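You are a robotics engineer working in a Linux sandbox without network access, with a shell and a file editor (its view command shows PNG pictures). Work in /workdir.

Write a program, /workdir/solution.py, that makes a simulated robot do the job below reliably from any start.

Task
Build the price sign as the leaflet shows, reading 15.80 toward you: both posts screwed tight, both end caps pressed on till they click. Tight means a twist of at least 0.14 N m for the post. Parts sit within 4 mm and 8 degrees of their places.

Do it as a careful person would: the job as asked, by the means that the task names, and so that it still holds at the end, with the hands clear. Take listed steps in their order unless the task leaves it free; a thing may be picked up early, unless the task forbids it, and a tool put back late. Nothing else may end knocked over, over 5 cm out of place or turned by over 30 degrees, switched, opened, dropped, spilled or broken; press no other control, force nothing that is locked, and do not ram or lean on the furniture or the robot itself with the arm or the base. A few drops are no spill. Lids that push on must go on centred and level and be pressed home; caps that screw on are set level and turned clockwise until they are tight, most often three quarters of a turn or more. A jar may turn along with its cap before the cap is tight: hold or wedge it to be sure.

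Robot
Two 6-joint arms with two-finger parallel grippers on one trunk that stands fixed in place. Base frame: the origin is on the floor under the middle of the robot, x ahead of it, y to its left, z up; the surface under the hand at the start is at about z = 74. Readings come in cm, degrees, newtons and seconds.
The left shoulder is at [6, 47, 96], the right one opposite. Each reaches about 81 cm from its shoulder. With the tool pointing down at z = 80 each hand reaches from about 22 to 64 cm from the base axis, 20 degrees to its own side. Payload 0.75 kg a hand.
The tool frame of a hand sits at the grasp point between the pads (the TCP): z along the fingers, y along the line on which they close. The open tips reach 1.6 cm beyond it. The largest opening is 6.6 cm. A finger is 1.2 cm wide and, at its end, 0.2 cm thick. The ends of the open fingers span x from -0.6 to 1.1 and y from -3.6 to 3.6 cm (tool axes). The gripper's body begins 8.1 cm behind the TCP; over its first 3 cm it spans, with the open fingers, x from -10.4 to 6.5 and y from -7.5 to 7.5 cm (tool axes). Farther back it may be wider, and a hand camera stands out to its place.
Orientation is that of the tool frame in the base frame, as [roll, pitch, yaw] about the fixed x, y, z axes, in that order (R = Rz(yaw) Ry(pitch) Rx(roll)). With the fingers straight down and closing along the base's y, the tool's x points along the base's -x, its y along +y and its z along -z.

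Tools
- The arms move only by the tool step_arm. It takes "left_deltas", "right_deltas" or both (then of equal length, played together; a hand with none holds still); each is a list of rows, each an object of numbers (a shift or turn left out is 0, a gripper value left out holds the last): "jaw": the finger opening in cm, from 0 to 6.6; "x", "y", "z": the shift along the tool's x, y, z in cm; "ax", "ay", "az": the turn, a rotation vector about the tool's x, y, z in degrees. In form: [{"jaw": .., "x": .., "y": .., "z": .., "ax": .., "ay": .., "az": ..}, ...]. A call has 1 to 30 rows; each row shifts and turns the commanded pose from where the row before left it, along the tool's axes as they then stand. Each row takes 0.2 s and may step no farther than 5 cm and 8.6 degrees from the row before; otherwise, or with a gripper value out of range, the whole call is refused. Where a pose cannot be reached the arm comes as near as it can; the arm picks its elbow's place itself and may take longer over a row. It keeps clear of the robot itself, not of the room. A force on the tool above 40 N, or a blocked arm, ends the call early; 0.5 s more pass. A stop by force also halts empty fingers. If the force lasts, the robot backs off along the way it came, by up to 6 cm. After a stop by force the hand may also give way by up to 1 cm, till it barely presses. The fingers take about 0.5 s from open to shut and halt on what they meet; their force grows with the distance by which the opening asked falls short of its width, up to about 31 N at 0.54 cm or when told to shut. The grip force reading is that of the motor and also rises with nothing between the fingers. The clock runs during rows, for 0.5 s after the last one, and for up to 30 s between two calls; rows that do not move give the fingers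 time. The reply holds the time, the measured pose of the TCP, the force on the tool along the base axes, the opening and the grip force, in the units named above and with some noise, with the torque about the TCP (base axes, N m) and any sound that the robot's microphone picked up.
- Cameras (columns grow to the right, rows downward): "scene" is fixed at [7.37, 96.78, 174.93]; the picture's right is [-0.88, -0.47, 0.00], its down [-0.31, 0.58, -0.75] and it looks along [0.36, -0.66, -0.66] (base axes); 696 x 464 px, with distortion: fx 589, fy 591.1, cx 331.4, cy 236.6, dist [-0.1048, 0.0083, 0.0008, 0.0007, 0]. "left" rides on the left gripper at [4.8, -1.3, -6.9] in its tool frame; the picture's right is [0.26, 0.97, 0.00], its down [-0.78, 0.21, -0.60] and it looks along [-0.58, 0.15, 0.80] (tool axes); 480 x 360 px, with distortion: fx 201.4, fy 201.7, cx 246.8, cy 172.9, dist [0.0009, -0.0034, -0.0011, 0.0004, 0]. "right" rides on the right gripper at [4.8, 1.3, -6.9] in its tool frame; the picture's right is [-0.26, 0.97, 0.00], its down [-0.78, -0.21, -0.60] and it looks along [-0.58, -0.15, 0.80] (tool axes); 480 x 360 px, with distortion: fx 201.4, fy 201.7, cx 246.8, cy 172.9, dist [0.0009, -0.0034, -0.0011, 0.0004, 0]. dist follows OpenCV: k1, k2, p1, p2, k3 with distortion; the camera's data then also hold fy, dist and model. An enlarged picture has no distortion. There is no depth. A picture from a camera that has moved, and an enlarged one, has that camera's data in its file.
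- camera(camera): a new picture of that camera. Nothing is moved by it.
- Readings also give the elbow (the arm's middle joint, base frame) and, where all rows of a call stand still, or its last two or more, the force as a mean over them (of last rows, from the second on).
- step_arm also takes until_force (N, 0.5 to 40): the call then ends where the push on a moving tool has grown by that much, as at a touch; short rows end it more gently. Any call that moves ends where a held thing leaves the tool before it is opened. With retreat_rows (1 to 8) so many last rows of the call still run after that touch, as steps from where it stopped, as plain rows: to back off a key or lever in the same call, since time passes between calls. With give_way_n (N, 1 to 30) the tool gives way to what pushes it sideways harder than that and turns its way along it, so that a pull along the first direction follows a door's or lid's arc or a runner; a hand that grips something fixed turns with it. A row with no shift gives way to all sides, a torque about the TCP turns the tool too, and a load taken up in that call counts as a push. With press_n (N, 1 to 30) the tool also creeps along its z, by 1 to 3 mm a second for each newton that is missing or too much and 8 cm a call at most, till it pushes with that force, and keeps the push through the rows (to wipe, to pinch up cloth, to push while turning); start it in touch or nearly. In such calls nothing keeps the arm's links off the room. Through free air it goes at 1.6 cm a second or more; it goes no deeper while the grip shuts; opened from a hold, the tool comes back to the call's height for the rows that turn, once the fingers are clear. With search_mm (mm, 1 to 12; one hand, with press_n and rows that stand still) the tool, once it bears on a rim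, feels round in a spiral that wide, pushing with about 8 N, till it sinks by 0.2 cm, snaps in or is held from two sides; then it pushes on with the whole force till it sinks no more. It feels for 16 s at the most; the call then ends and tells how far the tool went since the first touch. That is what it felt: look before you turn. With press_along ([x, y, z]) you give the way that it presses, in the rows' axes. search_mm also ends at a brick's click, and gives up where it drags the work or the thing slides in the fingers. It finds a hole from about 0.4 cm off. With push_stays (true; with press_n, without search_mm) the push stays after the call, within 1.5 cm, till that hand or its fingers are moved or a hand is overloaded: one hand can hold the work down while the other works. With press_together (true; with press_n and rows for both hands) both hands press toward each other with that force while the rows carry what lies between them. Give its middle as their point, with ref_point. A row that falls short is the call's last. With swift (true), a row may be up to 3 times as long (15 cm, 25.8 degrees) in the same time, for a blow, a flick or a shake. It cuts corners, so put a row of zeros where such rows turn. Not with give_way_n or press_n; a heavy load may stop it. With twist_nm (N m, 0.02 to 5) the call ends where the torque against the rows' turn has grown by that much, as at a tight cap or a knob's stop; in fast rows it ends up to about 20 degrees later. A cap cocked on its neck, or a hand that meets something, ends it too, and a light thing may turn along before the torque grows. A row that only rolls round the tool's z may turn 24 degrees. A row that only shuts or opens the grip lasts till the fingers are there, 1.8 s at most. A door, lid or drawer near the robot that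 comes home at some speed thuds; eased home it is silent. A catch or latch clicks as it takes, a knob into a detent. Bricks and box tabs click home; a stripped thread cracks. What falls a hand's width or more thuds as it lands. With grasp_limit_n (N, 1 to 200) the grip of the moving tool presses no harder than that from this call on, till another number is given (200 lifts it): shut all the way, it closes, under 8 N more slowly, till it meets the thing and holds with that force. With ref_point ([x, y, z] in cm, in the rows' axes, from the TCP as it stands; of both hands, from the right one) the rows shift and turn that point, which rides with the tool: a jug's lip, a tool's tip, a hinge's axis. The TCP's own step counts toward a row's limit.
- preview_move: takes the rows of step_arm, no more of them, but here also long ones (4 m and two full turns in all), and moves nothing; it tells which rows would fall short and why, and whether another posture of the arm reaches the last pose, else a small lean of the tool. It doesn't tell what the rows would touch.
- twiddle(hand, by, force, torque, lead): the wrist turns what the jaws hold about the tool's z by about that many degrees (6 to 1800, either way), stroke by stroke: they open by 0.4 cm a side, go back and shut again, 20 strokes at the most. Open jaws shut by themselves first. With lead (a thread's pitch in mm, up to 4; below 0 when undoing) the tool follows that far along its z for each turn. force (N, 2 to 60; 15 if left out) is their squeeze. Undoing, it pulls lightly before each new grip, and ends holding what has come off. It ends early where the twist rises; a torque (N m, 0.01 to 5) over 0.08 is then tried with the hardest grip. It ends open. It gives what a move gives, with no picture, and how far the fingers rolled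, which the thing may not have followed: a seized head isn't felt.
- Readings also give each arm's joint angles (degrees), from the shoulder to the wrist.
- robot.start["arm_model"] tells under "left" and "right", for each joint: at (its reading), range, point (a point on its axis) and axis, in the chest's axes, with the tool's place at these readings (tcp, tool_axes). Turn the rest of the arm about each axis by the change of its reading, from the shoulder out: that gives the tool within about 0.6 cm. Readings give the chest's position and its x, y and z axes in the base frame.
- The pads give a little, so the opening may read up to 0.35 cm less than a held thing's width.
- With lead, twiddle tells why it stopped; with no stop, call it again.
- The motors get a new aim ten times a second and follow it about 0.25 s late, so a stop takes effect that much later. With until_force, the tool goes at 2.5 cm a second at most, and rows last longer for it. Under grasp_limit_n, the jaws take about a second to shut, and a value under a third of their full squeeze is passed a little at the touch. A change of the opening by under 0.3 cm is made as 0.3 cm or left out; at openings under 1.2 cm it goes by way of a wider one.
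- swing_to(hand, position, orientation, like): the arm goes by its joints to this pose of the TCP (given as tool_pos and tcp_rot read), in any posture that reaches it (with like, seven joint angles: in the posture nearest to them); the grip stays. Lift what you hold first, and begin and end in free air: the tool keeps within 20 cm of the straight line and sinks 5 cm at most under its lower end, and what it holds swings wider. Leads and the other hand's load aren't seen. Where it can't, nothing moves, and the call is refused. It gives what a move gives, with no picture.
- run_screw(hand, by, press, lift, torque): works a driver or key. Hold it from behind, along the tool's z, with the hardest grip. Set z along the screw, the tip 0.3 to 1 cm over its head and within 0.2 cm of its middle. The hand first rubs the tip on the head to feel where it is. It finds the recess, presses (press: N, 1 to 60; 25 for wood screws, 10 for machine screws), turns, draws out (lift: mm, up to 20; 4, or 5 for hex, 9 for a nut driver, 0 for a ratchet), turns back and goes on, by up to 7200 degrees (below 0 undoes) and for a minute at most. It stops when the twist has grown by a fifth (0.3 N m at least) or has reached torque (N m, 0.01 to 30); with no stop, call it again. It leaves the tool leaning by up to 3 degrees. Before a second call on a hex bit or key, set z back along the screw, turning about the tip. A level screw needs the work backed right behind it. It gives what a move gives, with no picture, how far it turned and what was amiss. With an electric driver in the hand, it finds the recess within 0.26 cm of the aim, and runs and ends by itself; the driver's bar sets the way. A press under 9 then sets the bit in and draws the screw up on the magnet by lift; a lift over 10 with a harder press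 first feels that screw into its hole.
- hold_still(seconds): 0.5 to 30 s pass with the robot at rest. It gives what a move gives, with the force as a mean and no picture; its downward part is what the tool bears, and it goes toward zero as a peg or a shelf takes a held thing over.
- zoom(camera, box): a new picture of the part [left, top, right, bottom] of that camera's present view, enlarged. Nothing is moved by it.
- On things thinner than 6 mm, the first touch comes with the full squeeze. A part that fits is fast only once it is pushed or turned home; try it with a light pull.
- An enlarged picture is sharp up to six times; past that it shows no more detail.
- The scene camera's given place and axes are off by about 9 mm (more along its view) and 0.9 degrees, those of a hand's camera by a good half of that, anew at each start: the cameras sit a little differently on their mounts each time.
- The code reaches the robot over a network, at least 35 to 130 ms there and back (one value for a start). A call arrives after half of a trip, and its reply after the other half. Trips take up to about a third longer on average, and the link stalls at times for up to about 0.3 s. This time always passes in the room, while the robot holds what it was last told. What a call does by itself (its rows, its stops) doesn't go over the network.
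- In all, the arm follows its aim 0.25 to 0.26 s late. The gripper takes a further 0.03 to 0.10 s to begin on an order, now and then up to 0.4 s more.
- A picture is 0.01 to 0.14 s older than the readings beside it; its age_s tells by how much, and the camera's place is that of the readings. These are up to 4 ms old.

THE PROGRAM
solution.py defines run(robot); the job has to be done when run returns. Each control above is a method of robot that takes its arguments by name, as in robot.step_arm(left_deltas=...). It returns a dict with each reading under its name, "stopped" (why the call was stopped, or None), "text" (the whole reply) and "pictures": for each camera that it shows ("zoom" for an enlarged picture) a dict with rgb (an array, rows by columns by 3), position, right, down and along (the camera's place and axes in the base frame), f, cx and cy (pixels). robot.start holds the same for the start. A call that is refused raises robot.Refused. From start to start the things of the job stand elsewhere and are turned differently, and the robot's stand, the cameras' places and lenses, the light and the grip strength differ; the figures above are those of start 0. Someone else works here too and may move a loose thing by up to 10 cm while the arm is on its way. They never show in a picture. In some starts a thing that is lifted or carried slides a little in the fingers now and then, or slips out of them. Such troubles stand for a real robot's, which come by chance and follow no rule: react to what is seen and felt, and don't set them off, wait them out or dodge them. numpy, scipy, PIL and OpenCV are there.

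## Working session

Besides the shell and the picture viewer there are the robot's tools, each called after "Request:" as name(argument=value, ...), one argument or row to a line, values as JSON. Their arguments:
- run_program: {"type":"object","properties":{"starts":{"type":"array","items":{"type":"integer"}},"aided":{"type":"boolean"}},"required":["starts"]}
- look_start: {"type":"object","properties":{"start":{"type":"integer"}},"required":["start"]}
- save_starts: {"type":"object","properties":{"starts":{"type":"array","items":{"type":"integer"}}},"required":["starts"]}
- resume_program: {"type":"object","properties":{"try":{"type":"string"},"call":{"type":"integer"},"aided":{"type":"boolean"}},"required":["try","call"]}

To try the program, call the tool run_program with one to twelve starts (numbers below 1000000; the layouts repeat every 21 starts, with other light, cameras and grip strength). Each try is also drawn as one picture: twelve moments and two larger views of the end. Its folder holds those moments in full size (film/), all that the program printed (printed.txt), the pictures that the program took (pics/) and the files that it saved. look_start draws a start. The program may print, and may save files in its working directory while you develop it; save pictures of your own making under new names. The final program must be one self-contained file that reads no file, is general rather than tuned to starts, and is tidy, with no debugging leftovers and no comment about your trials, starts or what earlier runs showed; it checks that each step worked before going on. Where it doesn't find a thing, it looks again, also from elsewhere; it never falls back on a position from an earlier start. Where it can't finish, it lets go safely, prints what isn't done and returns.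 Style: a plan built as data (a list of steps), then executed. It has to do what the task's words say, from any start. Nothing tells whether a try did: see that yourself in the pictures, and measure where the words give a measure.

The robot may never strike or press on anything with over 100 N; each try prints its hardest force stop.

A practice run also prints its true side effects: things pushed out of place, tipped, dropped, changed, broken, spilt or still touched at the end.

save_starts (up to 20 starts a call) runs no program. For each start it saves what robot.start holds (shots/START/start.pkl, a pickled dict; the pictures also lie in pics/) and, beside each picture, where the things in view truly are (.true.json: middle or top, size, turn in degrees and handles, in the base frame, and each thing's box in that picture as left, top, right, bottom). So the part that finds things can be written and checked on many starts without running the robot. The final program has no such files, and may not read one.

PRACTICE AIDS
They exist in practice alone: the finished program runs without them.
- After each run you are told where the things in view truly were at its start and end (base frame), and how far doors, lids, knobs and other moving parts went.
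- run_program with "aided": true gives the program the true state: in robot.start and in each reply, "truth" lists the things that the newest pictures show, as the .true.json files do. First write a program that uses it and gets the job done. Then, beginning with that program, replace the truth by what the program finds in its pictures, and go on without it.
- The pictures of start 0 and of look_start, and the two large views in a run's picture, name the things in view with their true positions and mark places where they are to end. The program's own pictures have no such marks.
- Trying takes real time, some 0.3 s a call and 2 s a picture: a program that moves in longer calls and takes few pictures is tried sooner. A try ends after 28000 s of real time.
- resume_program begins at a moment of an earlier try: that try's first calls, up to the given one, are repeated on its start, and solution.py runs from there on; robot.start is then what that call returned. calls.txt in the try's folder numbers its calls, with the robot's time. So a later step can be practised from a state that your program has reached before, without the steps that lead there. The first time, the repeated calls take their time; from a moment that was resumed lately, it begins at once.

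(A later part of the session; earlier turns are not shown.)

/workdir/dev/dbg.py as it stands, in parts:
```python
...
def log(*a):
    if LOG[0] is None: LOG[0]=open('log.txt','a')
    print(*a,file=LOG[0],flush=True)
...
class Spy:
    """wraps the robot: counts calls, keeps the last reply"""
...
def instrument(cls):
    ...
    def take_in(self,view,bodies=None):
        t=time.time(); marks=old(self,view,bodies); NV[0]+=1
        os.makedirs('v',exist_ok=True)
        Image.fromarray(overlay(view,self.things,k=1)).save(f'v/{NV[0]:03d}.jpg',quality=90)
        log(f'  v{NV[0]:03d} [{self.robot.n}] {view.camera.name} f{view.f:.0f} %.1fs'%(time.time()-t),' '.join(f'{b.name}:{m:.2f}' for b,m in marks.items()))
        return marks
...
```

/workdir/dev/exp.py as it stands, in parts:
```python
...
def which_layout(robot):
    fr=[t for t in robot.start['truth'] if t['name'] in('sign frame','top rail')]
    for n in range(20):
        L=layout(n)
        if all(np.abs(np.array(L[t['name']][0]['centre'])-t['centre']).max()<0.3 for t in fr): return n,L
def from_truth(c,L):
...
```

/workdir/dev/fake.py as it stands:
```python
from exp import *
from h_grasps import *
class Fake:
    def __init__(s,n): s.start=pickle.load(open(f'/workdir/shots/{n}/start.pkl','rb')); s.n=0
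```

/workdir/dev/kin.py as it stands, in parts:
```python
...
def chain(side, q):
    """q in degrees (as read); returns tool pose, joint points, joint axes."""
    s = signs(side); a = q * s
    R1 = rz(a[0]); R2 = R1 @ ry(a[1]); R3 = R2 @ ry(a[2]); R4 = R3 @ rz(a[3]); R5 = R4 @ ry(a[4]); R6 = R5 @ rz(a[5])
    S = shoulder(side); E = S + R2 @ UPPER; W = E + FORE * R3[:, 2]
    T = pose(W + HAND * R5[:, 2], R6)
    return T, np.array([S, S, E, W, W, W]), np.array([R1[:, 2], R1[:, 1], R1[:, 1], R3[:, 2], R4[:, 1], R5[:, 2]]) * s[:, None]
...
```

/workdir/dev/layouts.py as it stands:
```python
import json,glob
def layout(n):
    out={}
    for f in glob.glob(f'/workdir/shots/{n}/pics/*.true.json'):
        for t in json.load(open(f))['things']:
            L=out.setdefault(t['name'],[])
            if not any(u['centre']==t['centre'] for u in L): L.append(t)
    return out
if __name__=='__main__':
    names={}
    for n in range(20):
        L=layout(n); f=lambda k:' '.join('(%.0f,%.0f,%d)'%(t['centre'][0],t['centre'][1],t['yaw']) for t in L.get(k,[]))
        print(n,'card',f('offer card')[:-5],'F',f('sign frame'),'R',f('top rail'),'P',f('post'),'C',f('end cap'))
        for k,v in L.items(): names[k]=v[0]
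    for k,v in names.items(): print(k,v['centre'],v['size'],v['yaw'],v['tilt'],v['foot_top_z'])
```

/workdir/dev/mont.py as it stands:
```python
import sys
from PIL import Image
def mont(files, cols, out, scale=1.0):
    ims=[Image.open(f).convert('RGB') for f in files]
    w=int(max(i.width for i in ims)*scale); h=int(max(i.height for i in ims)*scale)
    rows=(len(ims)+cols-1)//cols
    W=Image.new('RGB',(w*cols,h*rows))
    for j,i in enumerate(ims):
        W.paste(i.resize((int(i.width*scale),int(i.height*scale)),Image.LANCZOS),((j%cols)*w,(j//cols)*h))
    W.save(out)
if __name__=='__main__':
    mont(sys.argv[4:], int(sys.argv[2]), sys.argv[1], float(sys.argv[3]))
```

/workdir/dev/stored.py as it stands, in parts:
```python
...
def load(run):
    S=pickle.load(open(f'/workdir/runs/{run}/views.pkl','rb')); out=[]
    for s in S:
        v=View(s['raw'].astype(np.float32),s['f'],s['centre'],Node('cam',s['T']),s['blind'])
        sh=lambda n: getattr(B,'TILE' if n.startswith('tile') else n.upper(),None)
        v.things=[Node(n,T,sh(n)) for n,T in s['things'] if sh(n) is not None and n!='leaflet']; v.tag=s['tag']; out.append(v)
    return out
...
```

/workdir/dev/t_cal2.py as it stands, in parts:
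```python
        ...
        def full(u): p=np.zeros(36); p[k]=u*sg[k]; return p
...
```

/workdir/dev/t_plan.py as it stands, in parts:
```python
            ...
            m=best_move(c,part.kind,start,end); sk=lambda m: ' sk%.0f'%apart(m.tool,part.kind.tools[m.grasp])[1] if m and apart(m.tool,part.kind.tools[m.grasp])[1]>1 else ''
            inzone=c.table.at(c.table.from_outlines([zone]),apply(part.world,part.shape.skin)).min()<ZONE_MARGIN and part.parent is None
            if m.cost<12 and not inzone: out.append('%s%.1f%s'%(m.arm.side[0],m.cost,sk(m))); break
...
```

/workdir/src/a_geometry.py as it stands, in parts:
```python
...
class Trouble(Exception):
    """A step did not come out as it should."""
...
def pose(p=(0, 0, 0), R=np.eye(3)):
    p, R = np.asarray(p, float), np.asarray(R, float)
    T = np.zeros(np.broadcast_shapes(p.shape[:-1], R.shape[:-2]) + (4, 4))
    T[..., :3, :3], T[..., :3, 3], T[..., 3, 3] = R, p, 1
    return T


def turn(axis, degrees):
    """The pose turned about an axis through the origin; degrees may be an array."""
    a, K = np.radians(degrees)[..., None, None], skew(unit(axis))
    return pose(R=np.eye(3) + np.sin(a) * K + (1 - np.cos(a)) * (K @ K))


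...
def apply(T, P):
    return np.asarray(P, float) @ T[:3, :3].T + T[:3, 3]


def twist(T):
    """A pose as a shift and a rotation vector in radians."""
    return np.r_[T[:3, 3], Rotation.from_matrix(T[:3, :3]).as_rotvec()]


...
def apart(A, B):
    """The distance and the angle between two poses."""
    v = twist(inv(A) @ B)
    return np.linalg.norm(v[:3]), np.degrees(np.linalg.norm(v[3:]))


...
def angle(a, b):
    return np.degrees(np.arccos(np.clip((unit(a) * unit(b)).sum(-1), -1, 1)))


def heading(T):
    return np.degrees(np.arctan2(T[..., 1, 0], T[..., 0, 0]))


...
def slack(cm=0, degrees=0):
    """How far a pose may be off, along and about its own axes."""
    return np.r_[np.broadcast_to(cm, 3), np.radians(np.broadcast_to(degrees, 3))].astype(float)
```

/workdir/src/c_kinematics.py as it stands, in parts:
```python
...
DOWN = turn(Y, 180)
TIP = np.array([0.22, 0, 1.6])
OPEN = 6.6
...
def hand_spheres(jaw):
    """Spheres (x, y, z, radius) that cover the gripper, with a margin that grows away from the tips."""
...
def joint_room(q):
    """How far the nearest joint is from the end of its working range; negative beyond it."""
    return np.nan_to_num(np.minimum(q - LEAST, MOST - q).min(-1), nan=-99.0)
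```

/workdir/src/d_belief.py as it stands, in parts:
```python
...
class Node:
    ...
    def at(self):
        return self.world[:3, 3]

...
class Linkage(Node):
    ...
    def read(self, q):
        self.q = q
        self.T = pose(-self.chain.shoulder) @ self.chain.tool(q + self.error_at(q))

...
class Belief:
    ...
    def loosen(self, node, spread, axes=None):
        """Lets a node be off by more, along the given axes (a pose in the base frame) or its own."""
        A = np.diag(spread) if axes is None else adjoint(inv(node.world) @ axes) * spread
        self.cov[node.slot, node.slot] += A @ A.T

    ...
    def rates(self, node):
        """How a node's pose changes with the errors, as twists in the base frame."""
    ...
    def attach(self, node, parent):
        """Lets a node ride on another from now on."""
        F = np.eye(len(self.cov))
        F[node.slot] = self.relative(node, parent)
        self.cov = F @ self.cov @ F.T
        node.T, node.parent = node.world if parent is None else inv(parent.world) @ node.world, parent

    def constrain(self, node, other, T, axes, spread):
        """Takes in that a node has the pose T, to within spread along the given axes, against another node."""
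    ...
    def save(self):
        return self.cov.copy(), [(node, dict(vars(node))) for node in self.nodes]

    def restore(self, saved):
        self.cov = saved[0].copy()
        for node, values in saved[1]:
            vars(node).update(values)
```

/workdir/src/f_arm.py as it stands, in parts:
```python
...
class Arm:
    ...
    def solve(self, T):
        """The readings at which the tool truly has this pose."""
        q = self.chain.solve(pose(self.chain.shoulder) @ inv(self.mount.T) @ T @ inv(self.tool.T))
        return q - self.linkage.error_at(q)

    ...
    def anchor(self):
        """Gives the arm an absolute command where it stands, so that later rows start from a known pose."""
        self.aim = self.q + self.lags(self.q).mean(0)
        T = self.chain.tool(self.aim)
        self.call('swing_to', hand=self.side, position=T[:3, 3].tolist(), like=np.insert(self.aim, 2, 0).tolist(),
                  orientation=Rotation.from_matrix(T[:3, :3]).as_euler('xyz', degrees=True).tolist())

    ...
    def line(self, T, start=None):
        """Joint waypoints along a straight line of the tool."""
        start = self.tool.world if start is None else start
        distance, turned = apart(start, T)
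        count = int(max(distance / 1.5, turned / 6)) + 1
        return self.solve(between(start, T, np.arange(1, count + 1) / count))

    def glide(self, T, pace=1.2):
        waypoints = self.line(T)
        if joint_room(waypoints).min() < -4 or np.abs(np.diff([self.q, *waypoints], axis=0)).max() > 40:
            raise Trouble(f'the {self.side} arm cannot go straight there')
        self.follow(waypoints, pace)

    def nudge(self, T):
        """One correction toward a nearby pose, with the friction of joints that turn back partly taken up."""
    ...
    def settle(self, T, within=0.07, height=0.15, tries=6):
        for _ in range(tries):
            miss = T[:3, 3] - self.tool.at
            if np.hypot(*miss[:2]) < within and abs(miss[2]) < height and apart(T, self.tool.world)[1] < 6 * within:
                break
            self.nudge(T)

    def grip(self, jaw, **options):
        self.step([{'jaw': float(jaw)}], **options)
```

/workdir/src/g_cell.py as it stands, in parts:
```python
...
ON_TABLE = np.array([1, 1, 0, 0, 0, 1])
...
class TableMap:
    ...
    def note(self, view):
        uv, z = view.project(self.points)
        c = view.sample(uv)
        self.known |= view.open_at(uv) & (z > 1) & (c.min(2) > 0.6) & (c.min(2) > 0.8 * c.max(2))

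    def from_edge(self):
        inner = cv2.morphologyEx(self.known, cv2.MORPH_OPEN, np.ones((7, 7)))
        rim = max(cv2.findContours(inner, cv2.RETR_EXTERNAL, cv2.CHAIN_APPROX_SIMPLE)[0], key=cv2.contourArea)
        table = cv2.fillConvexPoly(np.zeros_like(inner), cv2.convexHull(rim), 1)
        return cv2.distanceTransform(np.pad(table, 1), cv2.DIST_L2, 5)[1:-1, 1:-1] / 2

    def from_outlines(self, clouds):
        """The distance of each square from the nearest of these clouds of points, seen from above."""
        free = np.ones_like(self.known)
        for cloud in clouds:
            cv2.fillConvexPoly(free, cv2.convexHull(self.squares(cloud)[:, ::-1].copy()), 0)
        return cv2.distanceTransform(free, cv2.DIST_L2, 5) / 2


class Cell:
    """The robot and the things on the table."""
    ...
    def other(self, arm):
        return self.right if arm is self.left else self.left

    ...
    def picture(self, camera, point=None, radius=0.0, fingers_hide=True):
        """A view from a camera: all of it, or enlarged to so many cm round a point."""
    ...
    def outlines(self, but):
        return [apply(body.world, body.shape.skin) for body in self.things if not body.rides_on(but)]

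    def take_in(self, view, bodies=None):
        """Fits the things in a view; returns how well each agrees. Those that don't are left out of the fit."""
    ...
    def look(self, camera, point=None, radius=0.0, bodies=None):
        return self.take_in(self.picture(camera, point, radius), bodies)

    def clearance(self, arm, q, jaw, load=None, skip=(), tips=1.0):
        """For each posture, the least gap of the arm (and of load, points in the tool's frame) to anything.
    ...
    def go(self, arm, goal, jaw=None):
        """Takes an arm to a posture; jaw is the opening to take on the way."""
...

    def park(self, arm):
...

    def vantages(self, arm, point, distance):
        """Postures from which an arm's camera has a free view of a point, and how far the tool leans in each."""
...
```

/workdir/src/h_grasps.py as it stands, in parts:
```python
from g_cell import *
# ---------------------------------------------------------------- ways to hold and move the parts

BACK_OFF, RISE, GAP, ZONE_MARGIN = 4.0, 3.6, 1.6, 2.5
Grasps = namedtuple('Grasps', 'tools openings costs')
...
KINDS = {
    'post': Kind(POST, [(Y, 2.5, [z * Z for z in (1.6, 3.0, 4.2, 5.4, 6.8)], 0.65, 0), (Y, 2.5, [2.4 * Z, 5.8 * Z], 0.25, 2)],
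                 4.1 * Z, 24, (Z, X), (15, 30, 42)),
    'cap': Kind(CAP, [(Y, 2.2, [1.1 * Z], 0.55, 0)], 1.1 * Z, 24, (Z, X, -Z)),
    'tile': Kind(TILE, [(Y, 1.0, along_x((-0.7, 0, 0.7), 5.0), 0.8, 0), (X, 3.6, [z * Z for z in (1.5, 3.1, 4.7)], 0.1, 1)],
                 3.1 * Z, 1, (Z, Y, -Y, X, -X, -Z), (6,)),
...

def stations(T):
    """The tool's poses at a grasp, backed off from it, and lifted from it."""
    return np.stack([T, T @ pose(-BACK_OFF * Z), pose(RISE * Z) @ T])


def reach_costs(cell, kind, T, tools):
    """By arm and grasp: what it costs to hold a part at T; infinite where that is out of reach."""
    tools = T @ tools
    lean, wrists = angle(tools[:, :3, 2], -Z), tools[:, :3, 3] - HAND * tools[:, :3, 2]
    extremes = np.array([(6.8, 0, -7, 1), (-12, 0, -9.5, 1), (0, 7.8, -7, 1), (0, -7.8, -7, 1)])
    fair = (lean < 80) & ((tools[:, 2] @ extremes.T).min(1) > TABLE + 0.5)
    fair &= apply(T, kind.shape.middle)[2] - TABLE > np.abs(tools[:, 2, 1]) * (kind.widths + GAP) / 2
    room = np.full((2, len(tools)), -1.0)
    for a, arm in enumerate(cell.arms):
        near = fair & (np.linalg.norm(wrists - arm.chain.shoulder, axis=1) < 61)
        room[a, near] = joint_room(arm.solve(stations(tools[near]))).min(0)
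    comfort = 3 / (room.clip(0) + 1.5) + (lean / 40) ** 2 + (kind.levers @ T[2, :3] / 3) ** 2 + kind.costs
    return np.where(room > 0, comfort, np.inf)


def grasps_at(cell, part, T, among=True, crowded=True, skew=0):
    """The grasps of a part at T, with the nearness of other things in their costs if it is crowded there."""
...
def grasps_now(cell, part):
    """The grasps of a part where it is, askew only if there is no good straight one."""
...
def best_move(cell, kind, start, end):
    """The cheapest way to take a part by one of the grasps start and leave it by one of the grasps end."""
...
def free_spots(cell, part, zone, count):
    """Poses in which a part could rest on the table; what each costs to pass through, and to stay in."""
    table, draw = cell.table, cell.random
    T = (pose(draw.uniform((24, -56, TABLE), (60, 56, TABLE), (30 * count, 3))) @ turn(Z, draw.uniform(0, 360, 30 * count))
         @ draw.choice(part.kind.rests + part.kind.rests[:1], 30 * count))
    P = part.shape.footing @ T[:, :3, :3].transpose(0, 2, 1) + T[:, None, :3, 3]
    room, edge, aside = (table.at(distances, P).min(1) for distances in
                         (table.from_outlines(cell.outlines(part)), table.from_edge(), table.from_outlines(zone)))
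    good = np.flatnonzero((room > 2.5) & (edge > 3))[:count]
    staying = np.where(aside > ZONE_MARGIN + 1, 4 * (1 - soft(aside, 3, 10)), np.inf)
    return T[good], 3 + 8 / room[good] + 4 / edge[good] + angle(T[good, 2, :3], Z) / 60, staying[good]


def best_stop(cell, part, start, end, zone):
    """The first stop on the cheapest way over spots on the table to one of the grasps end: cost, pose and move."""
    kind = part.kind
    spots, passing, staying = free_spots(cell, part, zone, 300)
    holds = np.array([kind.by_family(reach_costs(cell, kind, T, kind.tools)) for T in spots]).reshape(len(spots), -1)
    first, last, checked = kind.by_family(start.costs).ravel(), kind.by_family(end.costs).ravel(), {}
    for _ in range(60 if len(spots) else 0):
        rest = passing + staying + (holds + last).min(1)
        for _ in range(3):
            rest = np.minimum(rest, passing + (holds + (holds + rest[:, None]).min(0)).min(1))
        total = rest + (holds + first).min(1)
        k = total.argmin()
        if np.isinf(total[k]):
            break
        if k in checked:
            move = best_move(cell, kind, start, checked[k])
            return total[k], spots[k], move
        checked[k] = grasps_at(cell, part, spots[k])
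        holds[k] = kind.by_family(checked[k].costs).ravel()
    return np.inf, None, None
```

```bash
cd /workdir && python3 - <<'EOF'
p='src/h_grasps.py'; s=open(p).read()
s=s.replace("BACK_OFF, RISE, GAP, ZONE_MARGIN = 4.0, 3.6, 1.6, 2.5","BACK_OFF, RISE, GAP = 4.0, 3.6, 1.6")
old=s[s.index("    extremes = np.array([(6.8"):s.index("    room = np.full((2, len(tools)), -1.0)")]
new='''    fair = lean < 80
    for width in np.unique(kind.widths):
        chosen, spheres = np.flatnonzero(fair & (kind.widths == width)), hand_extremes(width + GAP)
        fair[chosen] = (tools[chosen, 2, :3] @ spheres[:, :3].T - spheres[:, 3]).min(1) + tools[chosen, 2, 3] > TABLE
'''
s=s.replace(old,new)
s=s.replace('''def stations(T):''','''@functools.lru_cache
def hand_extremes(jaw):
    spheres = hand_spheres(jaw)
    return spheres[ConvexHull(spheres[:, :3]).vertices]


def berth(P):
    """How far a part with these points has to stay from where the hands work on the sign."""
    return 2.5 + 0.4 * (P[..., 2].max(-1) - TABLE)


def stations(T):''')
s=s.replace("staying = np.where(aside > ZONE_MARGIN + 1,","staying = np.where(aside > berth(P) + 1.5,")
s=s.replace("from g_cell import *\n","from g_cell import *\nimport functools\nfrom scipy.spatial import ConvexHull\n")
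s=s.replace("for _ in range(60 if len(spots) else 0):","for _ in spots:")
open(p,'w').write(s)
p='dev/t_plan.py'; s=open(p).read()
s=s.replace("<ZONE_MARGIN","<berth(apply(part.world,part.shape.skin))")
open(p,'w').write(s)
EOF
cat > src/j_skills.py <<'EOF'
from h_grasps import *
# ---------------------------------------------------------------- handling the parts

Place = namedtuple('Place', 'parent T depth')
IN_HAND = slack((0.1, 0.01, 0.1), (0.2, 1.5, 0.2))


class Lost(Trouble):
    """A part is not where it was believed to be."""

    def __init__(self, part):
        super().__init__(f'the {part.name} is not where it was')
        self.part = part


class Handler(Cell):
    """Picks parts up, puts them down and seats them."""

    def calibrate(self, arm, landmarks):
        """Shows an arm's camera its own fingers, and known things from several sides."""
        self.park(self.other(arm))
        landmarks = sorted(landmarks, key=lambda body: np.linalg.norm(body.middle - arm.chain.shoulder))[:3]
        taken = []
        for body, distance in zip(itertools.cycle(landmarks), (34, 28, 24, 22, 22, 22)):
            q, lean = self.vantages(arm, body.middle, distance)
            if not len(q):
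                continue
            novelty = np.linalg.norm((q[:, None] - taken) * (1, 1, 1, 0.7, 0.7, 0.5), axis=2).min(1) if taken else -np.abs(q[:, 5])
            taken.append(q[np.argmax(novelty - lean)])
            self.go(arm, taken[-1], OPEN)
            if len(taken) == 1:
                for jaw in (2.0, OPEN):
                    arm.grip(jaw)
                    fit(self.belief, self.picture(arm.camera, apply(arm.tool.world, TIP), 2 + jaw / 4, False), arm.tips, [])
            self.look(arm.camera)

    def confirm(self, view, part, spread, axes=None):
        """Finds a part in a view, allowing for ever larger shifts; returns how well it then agrees."""
        before, best, kept = self.belief.save(), -1.0, None
        for k in (1, 4, 12):
            self.belief.restore(before)
            self.belief.loosen(part, k * spread, axes)
            mark = self.take_in(view).get(part, 0.0)
            if kept is None or mark > max(best + 0.1, 0.5):
                best, kept = mark, self.belief.save()
            if best > 0.7:
                break
        self.belief.restore(kept)
        return best

    def check_lying(self, arm, part, point=None, radius=0.0):
        view = self.picture(arm.camera, point, radius)
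        spread = slack(0.1, 1.0) * ON_TABLE if part.parent is None else slack(0.02, 0.4)
        if self.confirm(view, part, spread, pose(part.middle)) < 0.45:
            raise Lost(part)

    def check_held(self, arm, point=None, radius=0.0):
        part = arm.held
        if arm.jaw < arm.grip_width - 0.3:
            arm.held = None
            raise Lost(part)
        if self.confirm(self.picture(arm.camera, point, radius), part, IN_HAND, arm.tool.world) < 0.35:
            raise Trouble(f'the {part.name} has shifted in the fingers')

    def pick(self, part, move):
        arm, kind = move.arm, part.kind

        def tool(back):
            return part.world @ move.tool @ pose(-back * Z)

        self.park(self.other(arm))
        self.go(arm, arm.solve(tool(BACK_OFF)), move.opening)
        self.check_lying(arm, part)
        arm.glide(tool(1.8))
        self.check_lying(arm, part, tool(0)[:3, 3], 5)
        arm.glide(tool(0))
        arm.settle(tool(0), 0.12, 0.12)
        skew = apart(move.tool, kind.tools[move.grasp])[1]
        arm.grip(0)
        if not -0.45 < arm.jaw - kind.widths[move.grasp] < 0.25 + skew / 30:
            self.withdraw(arm, move.opening)
            raise Lost(part)
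        arm.held, arm.grip_width = part, min(arm.jaw, kind.widths[move.grasp])
        self.belief.attach(part, arm.tool)
        part.T = part.T @ move.tool @ inv(kind.tools[move.grasp])
        self.belief.loosen(part, slack((0.03 + skew / 100, 0.3, 0.03 + skew / 100), (4, 0.5 + skew / 10, 4)), arm.tool.world)
        self.belief.constrain(part, arm.tool, arm.tool.world @ inv(kind.tools[move.grasp]), arm.tool.world,
                              slack((np.inf, 0.03, np.inf), (0.5, np.inf, 0.5)))
        arm.glide(pose(RISE * Z) @ arm.tool.world)
        self.check_held(arm)

    def withdraw(self, arm, opening):
        """Opens the fingers and draws them back."""
        arm.grip(min(opening, OPEN))
        for way in (arm.tool.world @ pose(-BACK_OFF * Z), pose(BACK_OFF * Z) @ arm.tool.world):
            if joint_room(arm.line(way)).min() > -4:
                return arm.glide(way)

    def let_go(self, arm, T, parent, spread):
        """Leaves the held part, which is to come to rest at T, and looks at it."""
        part, arm.held = arm.held, None
        self.belief.attach(part, parent)
        self.belief.loosen(part, slack(0.3, 3))
        self.belief.constrain(part, parent, T, pose(part.middle), spread)
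        self.withdraw(arm, arm.grip_width + GAP + 0.2)
        self.check_lying(arm, part)

    def bring_over(self, arm, goal, height):
        """Takes the held part to so high over its goal, which is a function; returns the tool's pose by height."""
        def above(h):
            return pose(h * Z) @ goal() @ inv(arm.held.T)

        if joint_room(arm.solve(np.array([above(RISE), above(0)]))).min() < -3:
            raise Trouble(f'the {arm.held.name} cannot be brought there as it is held')
        self.go(arm, arm.solve(above(RISE + 0.5)))
        self.check_held(arm)
        arm.glide(above(height))
        return above

    def put(self, arm, spot):
        """Sets the held part down on the table."""
        above = self.bring_over(arm, lambda: spot, 1.0)
        self.check_held(arm)
        arm.glide(above(0.3))
        arm.settle(above(0.3), 0.2, 0.3)
        arm.glide(above(-0.3))
        spot = pose((arm.held.middle - apply(spot, arm.held.shape.middle)) * (1, 1, 0)) @ spot
        self.let_go(arm, spot, None, slack((0.3, 0.3, 0.005), (0.05, 0.05, 5)))

    def lower(self, arm, place, spin):
        """Guides the held part into its place; returns how high over its seat it has come to rest."""
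        part = arm.held

        def goal():
            return place.parent.world @ place.T @ spin

        def height():
            return part.at[2] - goal()[2, 3]

        above = self.bring_over(arm, goal, place.depth + 1.0)
        mouth, span = goal()[:3, 3] + place.depth * Z, np.linalg.norm(part.shape.high - part.shape.low)
        self.look(self.scene, mouth, 5 + span / 2)
        self.check_held(arm, mouth, 4 + span / 4)
        arm.settle(above(place.depth + 0.4), 0.1, 0.2)
        self.check_held(arm, mouth, 4 + span / 4)
        arm.settle(above(place.depth + 0.2), 0.06, 0.2)
        for h in (place.depth - 0.2, place.depth - 0.6):
            arm.nudge(above(h))
        if height() < place.depth - 0.3:
            arm.glide(pose(-(height() + 0.4) * Z) @ arm.tool.world, 0.6)
        return height()


# ---------------------------------------------------------------- drawing the base within reach

WORK = pose((38, 3, TABLE)) @ turn(Z, -90)
FRICTION_RADIUS = 10.0
STUDS = np.array([(s * STUD_X, 0, BASE_TOP) for s in (-1, 1)])


def towed(T, stud, shift):
    """The poses through which the base slides when one of its studs is drawn along a straight line."""
    poses, count = [T], int(np.linalg.norm(shift) / 0.7) + 1
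    for _ in range(count):
        along, across = (shift @ poses[-1][:3, :2]) / count
        across /= 1 + (STUD_X / FRICTION_RADIUS) ** 2
        half = turn(Z, np.degrees(stud[0] * across / FRICTION_RADIUS ** 2) / 2)
        poses.append(poses[-1] @ half @ pose((along, across, 0)) @ half)
    return poses


def stud_grips(point, way):
    """Tool poses that pinch a stud at a point so that a pad, and not friction, draws it that way; and their costs."""
    off, flip, slope, tilt = np.array(list(itertools.product((0, -18, 18, -35, 35), (0, 180), (0, -12, 12, -24, 24),
                                                             range(-50, 60, 10))), float).T
    R = turn(Z, np.degrees(np.arctan2(way[1], way[0])) + off + flip - 90) @ turn(X, slope) @ turn(Y, tilt) @ DOWN
    lift = 0.2 + 0.5 * np.abs(R[:, 2, 1]) + 0.55 * np.abs(R[:, 2, 0])
    tips = point + lift[:, None] * Z + 0.5 * turn(Z, 0)[0, 0] * R[:, :3, 2] * (1, 1, 0)
    return pose(tips) @ R @ pose(-TIP), (off / 25) ** 2 + (slope / 18) ** 2 + (tilt / 35) ** 2


def next_pull(cell, base):
    """The pull on a stud that takes the base nearest to where the work is done: arm, stud, tool pose and shift."""
    table, goal = cell.table, apply(WORK, STUDS)
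    room = np.minimum(table.from_outlines(cell.outlines(base)), table.from_edge())
    least = min(1.5, table.at(room, apply(base.world, BASE.skin)).min())

    def miss(T):
        return np.linalg.norm(apply(T, STUDS) - goal)

    options = []
    for (stud, target), swerve, share in itertools.product(zip(STUDS, goal), (0, -20, 20, -45, 45), (1.25, 1, 0.75, 0.5, 0.3, 0.15)):
        shift = share * apply(turn(Z, swerve), target - apply(base.world, stud))
        poses = towed(base.world, stud, shift)
        if miss(poses[-1]) < miss(base.world) - 0.3 and min(table.at(room, apply(T, BASE.skin)).min() for T in poses) >= least:
            options.append((miss(poses[-1]), stud, shift))
    best = (np.inf, None)
    for left, stud, shift in sorted(options, key=lambda option: option[0]):
        tools, costs = stud_grips(apply(base.world, stud), shift)
        path = np.array([pose(s * shift) @ tools for s in np.linspace(0, 1, 6)] + [tools @ pose(-BACK_OFF * Z)])
        for arm in cell.arms if left < best[0] else ():
            q = arm.solve(path)
            room_left = joint_room(q).min(0)
            total = np.where(room_left > 0, left + 1.5 * costs + 6 / (room_left.clip(0) + 1.5), np.inf)
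            for k in np.argsort(total)[:25]:
                if total[k] < best[0] and cell.clearance(arm, q[:, k], 2.2, skip=[base, *cell.other(arm).bodies]).min() > 0.6:
                    best = (total[k], (arm, stud, tools[k], shift))
    if best[1] is None:
        raise Trouble('no way is found to draw the base nearer')
    return best[1]
EOF
sed -i 's/0.5 \* turn(Z, 0)\[0, 0\] \* R/0.5 * R/' src/j_skills.py
python3 - <<'EOF'
p='/workdir/src/d_belief.py'; s=open(p).read()
print('rates(None) ok')
EOF
cat > dev/t_pull.py <<'EOF'
from t_plan import *
from j_skills import *
for n in map(int,sys.argv[1:]):
    r=Fake(n); c=Cell(r); from_truth(c,layout(n)); c.table.known[(c.table.points[...,0]>23)&(c.table.points[...,0]<80)&(np.abs(c.table.points[...,1])<58)]=1
    c.things=[b for b in c.things if b.name not in('post','cap','frame','rail')]; print(n,c.base.at[:2],end=' '); t=time.time()
    for k in range(10):
        if np.linalg.norm(apply(c.base.world,STUDS)-apply(WORK,STUDS),axis=1).max()<1.2: break
        try: arm,stud,T,shift=next_pull(c,c.base)
        except Trouble: print('FAIL',end=''); break
        c.base.T=towed(c.base.world,stud,shift)[-1]
        print('| %s%d (%.0f,%.0f) lean%.0f sl%.0f off%.0f -> %.0f,%.0f,%.0f'%(arm.side[0],stud[0],*shift[:2],angle(T[:3,2],-Z),90-angle(T[:3,1],Z),min(angle(T[:3,1]*(1,1,0),shift),angle(-T[:3,1]*(1,1,0),shift)),*c.base.at[:2],heading(c.base.T)),end=' ')
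    print('%.0fs'%(time.time()-t))
EOF
cd dev; python3 t_pull.py 0 1 3 4 7 18
```

```text
rates(None) ok
0 [60.  5.] | l-9 (-28,-2) lean16 sl-12 off0 -> 41,7,-25 | l9 (-5,-9) lean20 sl0 off0 -> 38,1,-55 | l-9 (3,3) lean0 sl0 off0 -> 39,4,-66 | r9 (-5,-2) lean0 sl0 off0 -> 37,3,-82 | l-9 (3,0) lean0 sl0 off0 -> 38,3,-89 0s
1 [65. 10.] | l-9 (-34,-9) lean23 sl12 off18 -> 40,8,-11 | l9 (-5,-12) lean30 sl0 off0 -> 38,1,-46 | l-9 (3,5) lean0 sl0 off0 -> 39,4,-61 | r9 (-6,-3) lean10 sl0 off0 -> 36,3,-79 | l-9 (3,0) lean0 sl0 off0 -> 38,3,-89 0s
3 [60. -5.] | r9 (-28,10) lean20 sl0 off0 -> 41,-1,-163 | l-9 (-2,4) lean16 sl12 off0 -> 40,1,-150 | r9 (2,-5) lean0 sl0 off0 -> 40,-2,-136 | l-9 (-9,7) lean12 sl-12 off0 -> 36,3,-104 | r9 (5,-0) lean0 sl0 off0 -> 38,3,-91 0s
4 [55. 10.] | l9 (-21,-9) lean30 sl0 off0 -> 40,-1,-134 | l-9 (-8,7) lean0 sl0 off0 -> 36,3,-105 | r9 (5,-0) lean0 sl0 off0 -> 38,3,-91 0s
7 [60. 10.] | l-9 (-28,-9) lean10 sl0 off0 -> 41,7,-18 | l9 (-6,-10) lean30 sl0 off0 -> 38,1,-51 | l-9 (3,4) lean0 sl0 off0 -> 39,4,-64 | r9 (-5,-2) lean10 sl0 off0 -> 36,3,-80 | l-9 (3,0) lean0 sl0 off0 -> 38,3,-89 0s
18 [55. 15.] | l9 (-17,-12) lean20 sl0 off0 -> 43,2,-124 | l-9 (-10,3) lean0 sl0 off0 -> 37,3,-95 | r9 (2,0) lean0 sl0 off0 -> 38,3,-90 0s
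```

```bash
cd /workdir && python3 - <<'EOF'
p='src/j_skills.py'; s=open(p).read()
s=s.replace('''        return np.linalg.norm(apply(T, STUDS) - goal)

''','''        return np.linalg.norm(apply(T, STUDS) - goal) + 0.1 * max(apart(T, WORK)[1] - 30, 0)

''')
s=s.replace('''        shift = share * apply(turn(Z, swerve), target - apply(base.world, stud))
''','''        shift = apply(turn(Z, swerve), target - apply(base.world, stud))
        shift *= share * min(1, 14 / np.linalg.norm(shift))
''')
open(p,'w').write(s)
EOF
cd dev; python3 t_pull.py 0 1 3 4 7 18
cat > ../src/k_job.py <<'EOF'
from j_skills import *
# ---------------------------------------------------------------- the job

PRICE = '15.80'
FROM_ABOVE = (KINDS['post'].tools[:, 2, 2] < -0.999) & (KINDS['post'].tools[:, 2, 3] > 7)


class Builder(Handler):
    """The steps of the job."""

    def lane(self):
        """The part of the table over which the base has yet to slide, and where the sign is built."""
        return [np.vstack([apply(T, BASE.skin) for T in (self.base.world, WORK)])]

    def in_lane(self, part):
        P = apply(part.world, part.shape.skin)
        return part.parent is None and self.table.at(self.table.from_outlines(self.lane()), P).min() < berth(P)

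    def stage(self, part, end, clear):
        """Moves a part over the table until one move takes it to one of the grasps end; returns that move."""
        for _ in range(5):
            start = grasps_now(self, part)
            direct, in_way = best_move(self, part.kind, start, end), clear and self.in_lane(part)
            if direct.cost < 7 and not in_way:
                return direct
            cost, spot, move = best_stop(self, part, start, end, self.lane() if clear else [])
            if direct.cost <= cost and np.isfinite(direct.cost) and not in_way:
                return direct
            if move is None:
                break
            self.pick(part, move)
            self.put(move.arm, spot @ move.spin)
        raise Trouble(f'no way is found to bring the {part.name} to its place')

    def make_ready(self, part, T):
        """Clears a part out of the base's lane, to where it can be taken to the pose T on the base."""
        self.stage(part, grasps_at(self, part, WORK @ T, FROM_ABOVE if part.shape is POST else True, False), True)

    def draw_base(self):
        base = self.base
        for _ in range(12):
            if apart(base.world, WORK)[0] < 1.5 and apart(base.world, WORK)[1] < 4:
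                return
            arm, stud, tool, shift = next_pull(self, base)
            tool = inv(base.world) @ tool
            self.park(self.other(arm))
            self.go(arm, arm.solve(base.world @ tool @ pose(-BACK_OFF * Z)), 2.2)
            self.check_lying(arm, base)
            arm.glide(base.world @ tool @ pose(-1.8 * Z))
            self.check_lying(arm, base, apply(base.world, stud), 6)
            arm.glide(base.world @ tool)
            arm.settle(base.world @ tool, 0.15, 0.1)
            arm.grip(0)
            start, gripped = base.world, arm.tool.world
            count = int(np.linalg.norm(shift) / 4) + 1
            for k in range(1, count + 1):
                if not 0.45 < arm.jaw < 1.3:
                    break
                try:
                    arm.glide(pose(shift * k / count) @ gripped, 0.8)
                except Trouble:
                    break
                finally:
                    base.T = towed(start, stud, (arm.tool.at - gripped[:3, 3]) * (1, 1, 0))[-1]
                log('   drag', arm.tool.at - gripped[:3, 3] - shift * k / count, arm.force, arm.jaw)
            self.belief.loosen(base, slack(0.3, 2.0) * ON_TABLE)
            arm.anchor()
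            self.withdraw(arm, 2.2)
            predicted = base.world
            self.check_lying(arm, base)
            log('  pull', arm.side, stud[0], shift, 'pred err', twist(inv(predicted) @ base.world) * [1, 1, 1, 57, 57, 57], base.at, heading(base.world))
        raise Trouble('the base could not be drawn within reach')

    def fetch(self, part, place):
        end = grasps_at(self, part, place.parent.world @ place.T, FROM_ABOVE if part.shape is POST else True)
        move = self.stage(part, end, False)
        self.pick(part, move)
        return move

    def seat(self, part, place):
        move = self.fetch(part, place)
        left = self.lower(move.arm, place, move.spin)
        log('  lowered', part.name, left, twist(inv(place.parent.world @ place.T @ move.spin) @ part.world) * [1, 1, 1, 57, 57, 57])
        return move
EOF
cd .. && python3 - <<'EOF'
p='dev/dbg.py'; s=open(p).read()
s+='''
import builtins; builtins.log=log
def save_state(c,name):
    r=c.robot; n=r.n; c.robot=None
    for a in c.arms: a.robot=None
    import io
    class P(pickle.Pickler):
        def persistent_id(self,o): return SHARED.get(id(o))
    with open(f'{name}.pkl','wb') as f: P(f).dump((n,c))
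    c.robot=r
    for a in c.arms: a.robot=r
    log(f'== saved {name} at call {n}')
def shared():
    import h_grasps as H
    d={k:v for k,v in vars(H).items() if isinstance(v,H.Shape)}; d.update({'K'+k:v for k,v in H.KINDS.items()}); return d
class _S(dict):
    def get(s,i):
        if not s: s.update({id(v):k for k,v in shared().items()})
        return dict.get(s,i)
SHARED=_S()
def load_state(path,robot=None):
    d=shared()
    class U(pickle.Unpickler):
        def persistent_load(self,k): return d[k]
    n,c=U(open(path,'rb')).load(); c.robot=robot
    for a in c.arms: a.robot=robot
    if robot is not None: robot.n=n
    return c
def trace_moves():
    old=Arm.nudge
    def nudge(s,T):
        b=s.tool.at-T[:3,3]; old(s,T); log(f'     nudge [{s.robot.n}]',b,'->',s.tool.at-T[:3,3],'%.1f deg'%apart(T,s.tool.world)[1],'F',s.force)
    Arm.nudge=nudge
    og=Arm.glide
    def glide(s,T,*a):
        og(s,T,*a); log(f'     glide [{s.robot.n}]',s.tool.at-T[:3,3],'%.1f deg'%apart(T,s.tool.world)[1],'F',s.force)
    Arm.glide=glide
'''
s=s.replace("' '.join(f'{b.name}:{m:.2f}' for b,m in marks.items())","' '.join(f'{b.name}:{m:.2f}' for b,m in marks.items() if m<0.75 or b.parent in [a.tool for a in self.arms]),'(%d)'%len(marks)")
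open(p,'w').write(s)
EOF
cat > solution.py <<'EOF'
import sys; sys.path.insert(0,'/workdir/dev')
from exp import *
from k_job import *
def run(robot):
    robot=Spy(robot); instrument(Cell); trace_moves()
    c=Builder(robot); n,L=which_layout(robot); from_truth(c,L)
    c.things.remove(c.leaflet)
    for arm in c.arms: arm.anchor()
    for arm in c.arms: c.park(arm)
    v=c.picture(c.scene); c.take_in(v); c.table.note(v)
    for arm in c.arms: c.calibrate(arm,[c.base,c.rack,c.frame,c.rail])
    save_state(c,'calibrated')
    c.posts.sort(key=lambda p:-p.at[1]); c.caps.sort(key=lambda p:-p.at[1])
    for part,p in ((c.caps[0],(-13.5,0,19)),(c.caps[1],(13.5,0,19)),(c.posts[0],(-9,0,1.2)),(c.posts[1],(9,0,1.2)),(c.frame,(0,0,9.2)),(c.rail,(0,0,17.6))):
        log('## ready',part.name); c.make_ready(part,pose(p)); log('   at',part.middle)
    save_state(c,'staged')
    c.draw_base()
    save_state(c,'drawn')
EOF
```

```text
0 [60.  5.] | l-9 (-17,-2) lean16 sl-12 off0 -> 49,6,-44 | l9 (-17,-5) lean32 sl12 off0 -> 39,4,-92 | l-9 (-1,-1) lean0 sl0 off0 -> 38,3,-88 0s
1 [65. 10.] | l-9 (-17,-4) lean23 sl-12 off0 -> 55,8,-42 | l9 (-17,-6) lean41 sl12 off18 -> 45,6,-90 | r9 (-7,-3) lean10 sl0 off0 -> 41,3,-108 | l-9 (-6,1) lean0 sl0 off0 -> 38,3,-92 0s
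3 [60. -5.] | r9 (-16,6) lean20 sl0 off0 -> 50,-2,-138 | l-9 (-17,1) lean23 sl-12 off0 -> 39,-4,-95 | l-9 (-2,7) lean0 sl0 off0 -> 38,3,-89 0s
4 [55. 10.] | l9 (-16,-7) lean30 sl0 off0 -> 44,2,-127 | l-9 (-11,3) lean10 sl0 off0 -> 37,3,-93 0s
7 [60. 10.] | l9 (-17,-5) lean41 sl12 off18 -> 49,3,-129 | l-9 (-17,2) lean16 sl-12 off0 -> 39,3,-81 | r9 (-2,-0) lean0 sl0 off0 -> 37,3,-86 0s
18 [55. 15.] | l9 (-14,-10) lean20 sl0 off0 -> 45,4,-121 | l-9 (-12,0) lean0 sl0 off0 -> 38,3,-88 0s
```

Request:
run_program(
  starts=[10],
  aided=true,
)

```text
start 10: the program crashed; ended at 316 s after 135 calls; force stops 0; side effects: none; picture: runs/014_start10/film.png
truly, at the start (base frame, cm): sign frame middle [50.5, -24.9, 79.5], turned -88.0 degrees; figure one tile middle [51.5, 26.9, 77.6], turned -90.0 degrees; figure five tile middle [58.5, 37.7, 77.6], turned -90.0 degrees; point tile middle [51.5, 32.3, 77.6], turned -90.0 degrees; figure eight tile middle [51.5, 43.1, 77.6], turned -90.0 degrees; figure zero tile middle [58.5, 43.1, 77.6], turned -90.0 degrees; top rail middle [58.1, -25.3, 75.4], turned 100.0 degrees; offer card middle [64.0, -25.0, 78.1], turned -90.0 degrees; post middle [32.4, 17.3, 75.2], turned 114.0 degrees; post middle [38.1, -9.6, 75.2], turned 55.0 degrees; end cap middle [44.2, 8.7, 75.1], turned 26.0 degrees; end cap middle [47.3, -5.0, 75.1], turned 51.0 degrees; sign base middle [60.0, 5.0, 75.2], turned -90.0 degrees
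truly, at the end (base frame, cm): sign frame middle [50.5, -24.9, 79.5], turned -88.0 degrees; figure one tile middle [51.5, 26.9, 77.6], turned -90.0 degrees; figure five tile middle [58.5, 37.7, 77.6], turned -90.0 degrees; point tile middle [51.5, 32.3, 77.6], turned -90.0 degrees; figure eight tile middle [51.5, 43.1, 77.6], turned -90.0 degrees; figure zero tile middle [58.5, 43.1, 77.6], turned -90.0 degrees; top rail middle [58.1, -25.3, 75.4], turned 100.0 degrees; offer card middle [64.0, -25.0, 78.1], turned -90.0 degrees; post middle [39.0, 48.4, 78.8], turned -95.0 degrees; post middle [34.7, -21.6, 78.8], turned -61.0 degrees; end cap middle [34.9, 35.3, 75.1], turned -168.0 degrees; end cap middle [36.8, -51.2, 75.1], turned -117.0 degrees; sign base middle [60.0, 5.0, 75.2], turned -90.0 degrees
Traceback (most recent call last):
  File "solution.py", line 15, in run
    log('## ready',part.name); c.make_ready(part,pose(p)); log('   at',part.middle)
                               ~~~~~~~~~~~~^^^^^^^^^^^^^^
  File "/workdir/src/k_job.py", line 37, in make_ready
    self.stage(part, grasps_at(self, part, WORK @ T, FROM_ABOVE if part.shape is POST else True, False), True)
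    ~~~~~~~~~~^^^^^^^^^^^^^^^^^^^^^^^^^^^^^^^^^^^^^^^^^^^^^^^^^^^^^^^^^^^^^^^^^^^^^^^^^^^^^^^^^^^^^^^^^^^^^^^^
  File "/workdir/src/k_job.py", line 31, in stage
    self.pick(part, move)
    ~~~~~~~~~^^^^^^^^^^^^
  File "/workdir/src/j_skills.py", line 82, in pick
    raise Lost(part)
j_skills.Lost: the frame is not where it was
```

```bash
cd /workdir/runs/014_start10 && head -62 log.txt | cut -c1-170; echo ...; tail -32 log.txt | cut -c1-170; grep '   at' log.txt
```

```text
  v001 [5] scene f436 0.6s tile6:0.68 tile9:0.63 card:0.36 post:0.74 post:0.73 (20)
  v002 [11] left f197 0.4s stud:0.29 tile0:0.72 (12)
  v003 [13] left f197 0.3s base:0.74 stud:0.66 stud:0.74 stand:0.53 card:0.24 (9)
  v004 [16] left f197 0.1s frame:0.67 (5)
  v005 [19] left f197 0.1s tile0:0.72 (10)
  v006 [22] left f197 0.1s base:0.69 stud:0.59 card:0.41 cap:0.74 (7)
  v007 [24] left f197 0.1s base:0.63 stud:0.62 stand:0.73 card:0.58 frame:0.50 (7)
  v008 [32] right f197 0.3s card:0.33 frame:0.54 rail:0.61 cap:0.33 (8)
  v009 [34] right f197 0.2s base:0.73 stand:0.15 card:0.57 frame:0.54 (5)
  v010 [37] right f197 0.1s stand:0.67 frame:0.65 cap:0.74 (8)
  v011 [41] right f197 0.1s card:0.55 frame:0.64 (3)
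  v012 [43] right f197 0.2s stud:0.65 stand:0.58 card:0.27 frame:0.64 rail:0.51 (7)
  v013 [45] right f197 0.1s base:0.71 stud:0.42 rack:0.65 tile9:0.69 (4)
== saved calibrated at call 45
## ready cap
  v014 [50] left f197 0.1s post:0.53 (4)
     glide [51] [-0.23  0.05 -0.13] 0.3 deg F [ 3.8 -2.9  4.3]
  v015 [52] left f352 0.0s  (2)
     glide [53] [-0.09  0.08 -0.13] 0.3 deg F [-12.8  11.6   4.2]
     nudge [54] [-0.09  0.08 -0.13] -> [ 0.06  0.   -0.08] 0.2 deg F [-3.5  2.  -6.2]
     glide [56] [-0.01  0.01 -0.03] 0.1 deg F [-2.5  1.5 -8.8]
  v016 [57] left f197 0.0s cap:1.00 post:0.51 (3)
  v017 [59] left f197 0.1s cap:1.00 (5)
     glide [60] [ 0.13 -0.13  0.14] 0.4 deg F [ 3.5 -1.8  6.3]
  v018 [61] left f197 0.1s cap:0.87 (2)
     glide [62] [ 0.05 -0.08  0.17] 0.4 deg F [ 4.  -1.6  5.2]
     glide [63] [0.09 0.03 0.23] 0.2 deg F [ 4.  -3.3  6.1]
     glide [65] [-0.06  0.06 -0.04] 0.1 deg F [-2.9  0.  -8.7]
  v019 [66] left f197 0.1s tile5:0.45 (8)
   at [34.95 35.32 75.1 ]
## ready cap
  v020 [70] right f197 0.1s base:0.61 (4)
     glide [71] [-0.09 -0.04 -0.38] 0.4 deg F [-12.9 -12.9   3.7]
  v021 [72] right f357 0.0s cap:0.73 (1)
     glide [73] [-0.09 -0.01 -0.01] 0.3 deg F [-17.1 -17.5   4.2]
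     glide [75] [-0.03 -0.05 -0.29] 0.3 deg F [ 0.6 -0.1 -8.7]
  v022 [76] right f197 0.1s base:0.60 cap:1.00 (3)
  v023 [79] right f197 0.0s cap:0.96 (1)
     glide [80] [-0.09 -0.01  0.2 ] 0.3 deg F [0.5 1.3 5.5]
  v024 [81] right f197 0.0s cap:0.89 (1)
     glide [82] [-0.03 -0.03  0.17] 0.3 deg F [2.8 0.1 5.8]
     glide [83] [-0.02 -0.06  0.2 ] 0.3 deg F [-7.   0.9  6.2]
     glide [85] [-0.03 -0.07  0.04] 0.4 deg F [ -1.4   0.3 -10.4]
  v025 [86] right f197 0.0s  (1)
   at [ 36.71 -51.41  75.1 ]
## ready post
  v026 [89] left f197 0.0s  (1)
     glide [90] [-0.09  0.21 -0.09] 0.4 deg F [-5.9  4.6  8.3]
  v027 [91] left f360 0.0s  (1)
     glide [92] [-0.17  0.03  0.07] 0.2 deg F [-5.6  5.9  8. ]
     nudge [93] [-0.17  0.03  0.07] -> [-0.06 -0.03  0.03] 0.1 deg F [-6.2  5.3  7.3]
     glide [95] [-0.15  0.1  -0.08] 0.3 deg F [  7.6  -6.7 -12.8]
  v028 [96] left f197 0.0s post:0.95 (1)
  v029 [98] left f197 0.0s post:0.98 (1)
     glide [99] [-0.06 -0.09  0.  ] 0.3 deg F [-7.1  2.5  4.4]
  v030 [100] left f197 0.0s post:0.95 (1)
     glide [101] [-0.07 -0.07  0.01] 0.2 deg F [-6.1  1.8  4.5]
     glide [102] [-0.06 -0.03  0.41] 0.2 deg F [-11.8   0.6  16. ]
     glide [104] [-0.17 -0.03  0.01] 0.2 deg F [-2.2  3.1 -9.3]
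  v031 [105] left f197 0.0s  (1)
   at [38.89 48.69 78.8 ]
## ready post
...
     glide [101] [-0.07 -0.07  0.01] 0.2 deg F [-6.1  1.8  4.5]
     glide [102] [-0.06 -0.03  0.41] 0.2 deg F [-11.8   0.6  16. ]
     glide [104] [-0.17 -0.03  0.01] 0.2 deg F [-2.2  3.1 -9.3]
  v031 [105] left f197 0.0s  (1)
   at [38.89 48.69 78.8 ]
## ready post
  v032 [108] right f197 0.1s base:0.28 post:0.67 (3)
  v033 [108] right f197 0.2s base:0.28 post:0.64 (3)
  v034 [108] right f197 0.2s base:0.26 post:0.65 (3)
     glide [109] [-0.08  0.   -0.06] 0.5 deg F [18.7 21.9 -6.1]
  v035 [110] right f369 0.0s post:0.53 (1)
  v036 [110] right f369 0.1s  (1)
     glide [111] [-0.11 -0.02  0.  ] 0.2 deg F [17.1 21.  -7.2]
     glide [113] [ 0.06 -0.14 -0.23] 0.3 deg F [ 5.1  7.6 -8.3]
  v037 [114] right f197 0.1s post:0.80 (2)
  v038 [116] right f197 0.2s base:0.27 stud:0.30 frame:0.00 cap:0.48 post:0.59 post:0.79 (7)
     glide [117] [-0.09 -0.04 -0.03] 0.4 deg F [-9.3 -1.3  5.8]
  v039 [118] right f197 0.3s base:0.20 stud:0.49 tile0:0.61 tile9:0.66 frame:0.65 cap:0.27 post:0.52 post:0.76 (10)
     glide [119] [ 0.11 -0.07  0.03] 0.4 deg F [-9.5 -3.8  8.2]
     glide [120] [ 0.18 -0.03  0.62] 0.5 deg F [-11.9  -6.3  19.5]
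     glide [122] [-0.07  0.04 -0.05] 0.5 deg F [-2.4  1.2 -7.8]
  v040 [123] right f197 0.2s base:0.34 tile9:0.53 cap:0.50 post:0.60 (8)
   at [ 34.36 -21.5   78.8 ]
## ready frame
  v041 [126] right f197 0.1s  (4)
     glide [127] [-0.02 -0.19  0.07] 0.2 deg F [2.4 0.9 5. ]
  v042 [128] right f371 0.1s  (2)
     glide [129] [-0.09 -0.12 -0.23] 0.5 deg F [-3.7 -2.8  5.1]
     nudge [130] [-0.09 -0.12 -0.23] -> [-0.03 -0.06 -0.23] 0.1 deg F [ 6.2  2.  -5.4]
     nudge [131] [-0.03 -0.06 -0.23] -> [-0.06 -0.   -0.2 ] 0.2 deg F [-1.  -1.5 -7.2]
     nudge [132] [-0.06 -0.   -0.2 ] -> [-0.09 -0.02 -0.1 ] 0.4 deg F [-0.9  0.1 -7.7]
     glide [135] [-0.04 -0.05 -0.17] 0.1 deg F [ 0.7  1.  -8.2]
   at [34.95 35.32 75.1 ]
   at [ 36.71 -51.41  75.1 ]
   at [38.89 48.69 78.8 ]
   at [ 34.36 -21.5   78.8 ]
```

```bash
cd /workdir/runs/014_start10 && tail -5 calls.txt | cut -c1-250; ls; rm -f /tmp/m.png; python3 ../../dev/mont.py /tmp/m.png 3 0.9 v/032.jpg v/037.jpg v/039.jpg v/040.jpg v/041.jpg v/042.jpg
```

```text
131 311.4 s step_arm
132 312.2 s step_arm
133 313.3 s step_arm
134 314.3 s step_arm
135 316.1 s step_arm
calibrated.pkl
calls.txt
film
film.png
log.txt
pics
printed.txt
solution.py
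v
```

View /tmp/m.png

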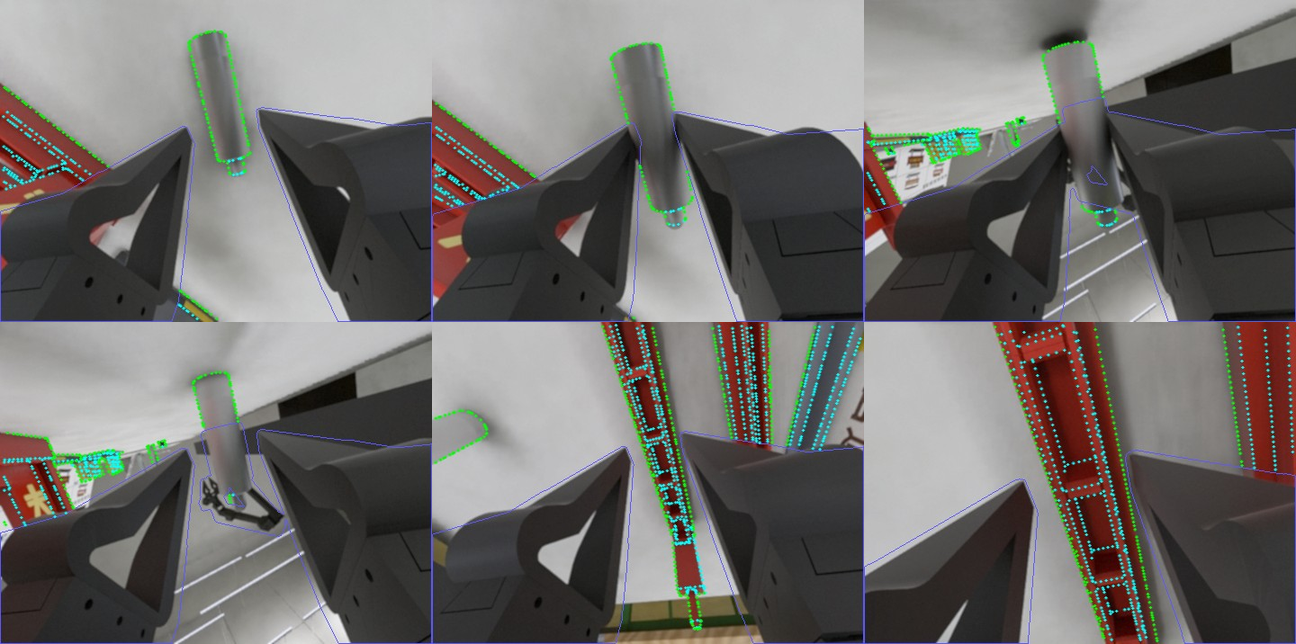

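```bash
cd /workdir && cp solution.py dev/sol_stage.py && cat > solution.py <<'EOF'
def run(robot):
    print(robot.start['text'][:900])
    r=robot.step_arm(right_deltas=[{},{},{}]); print(r['right_gripper_width'], r['right_finger_force'])
    robot.zoom(camera='right',box=[140,100,340,250])
EOF
```

```text
(no output)
```

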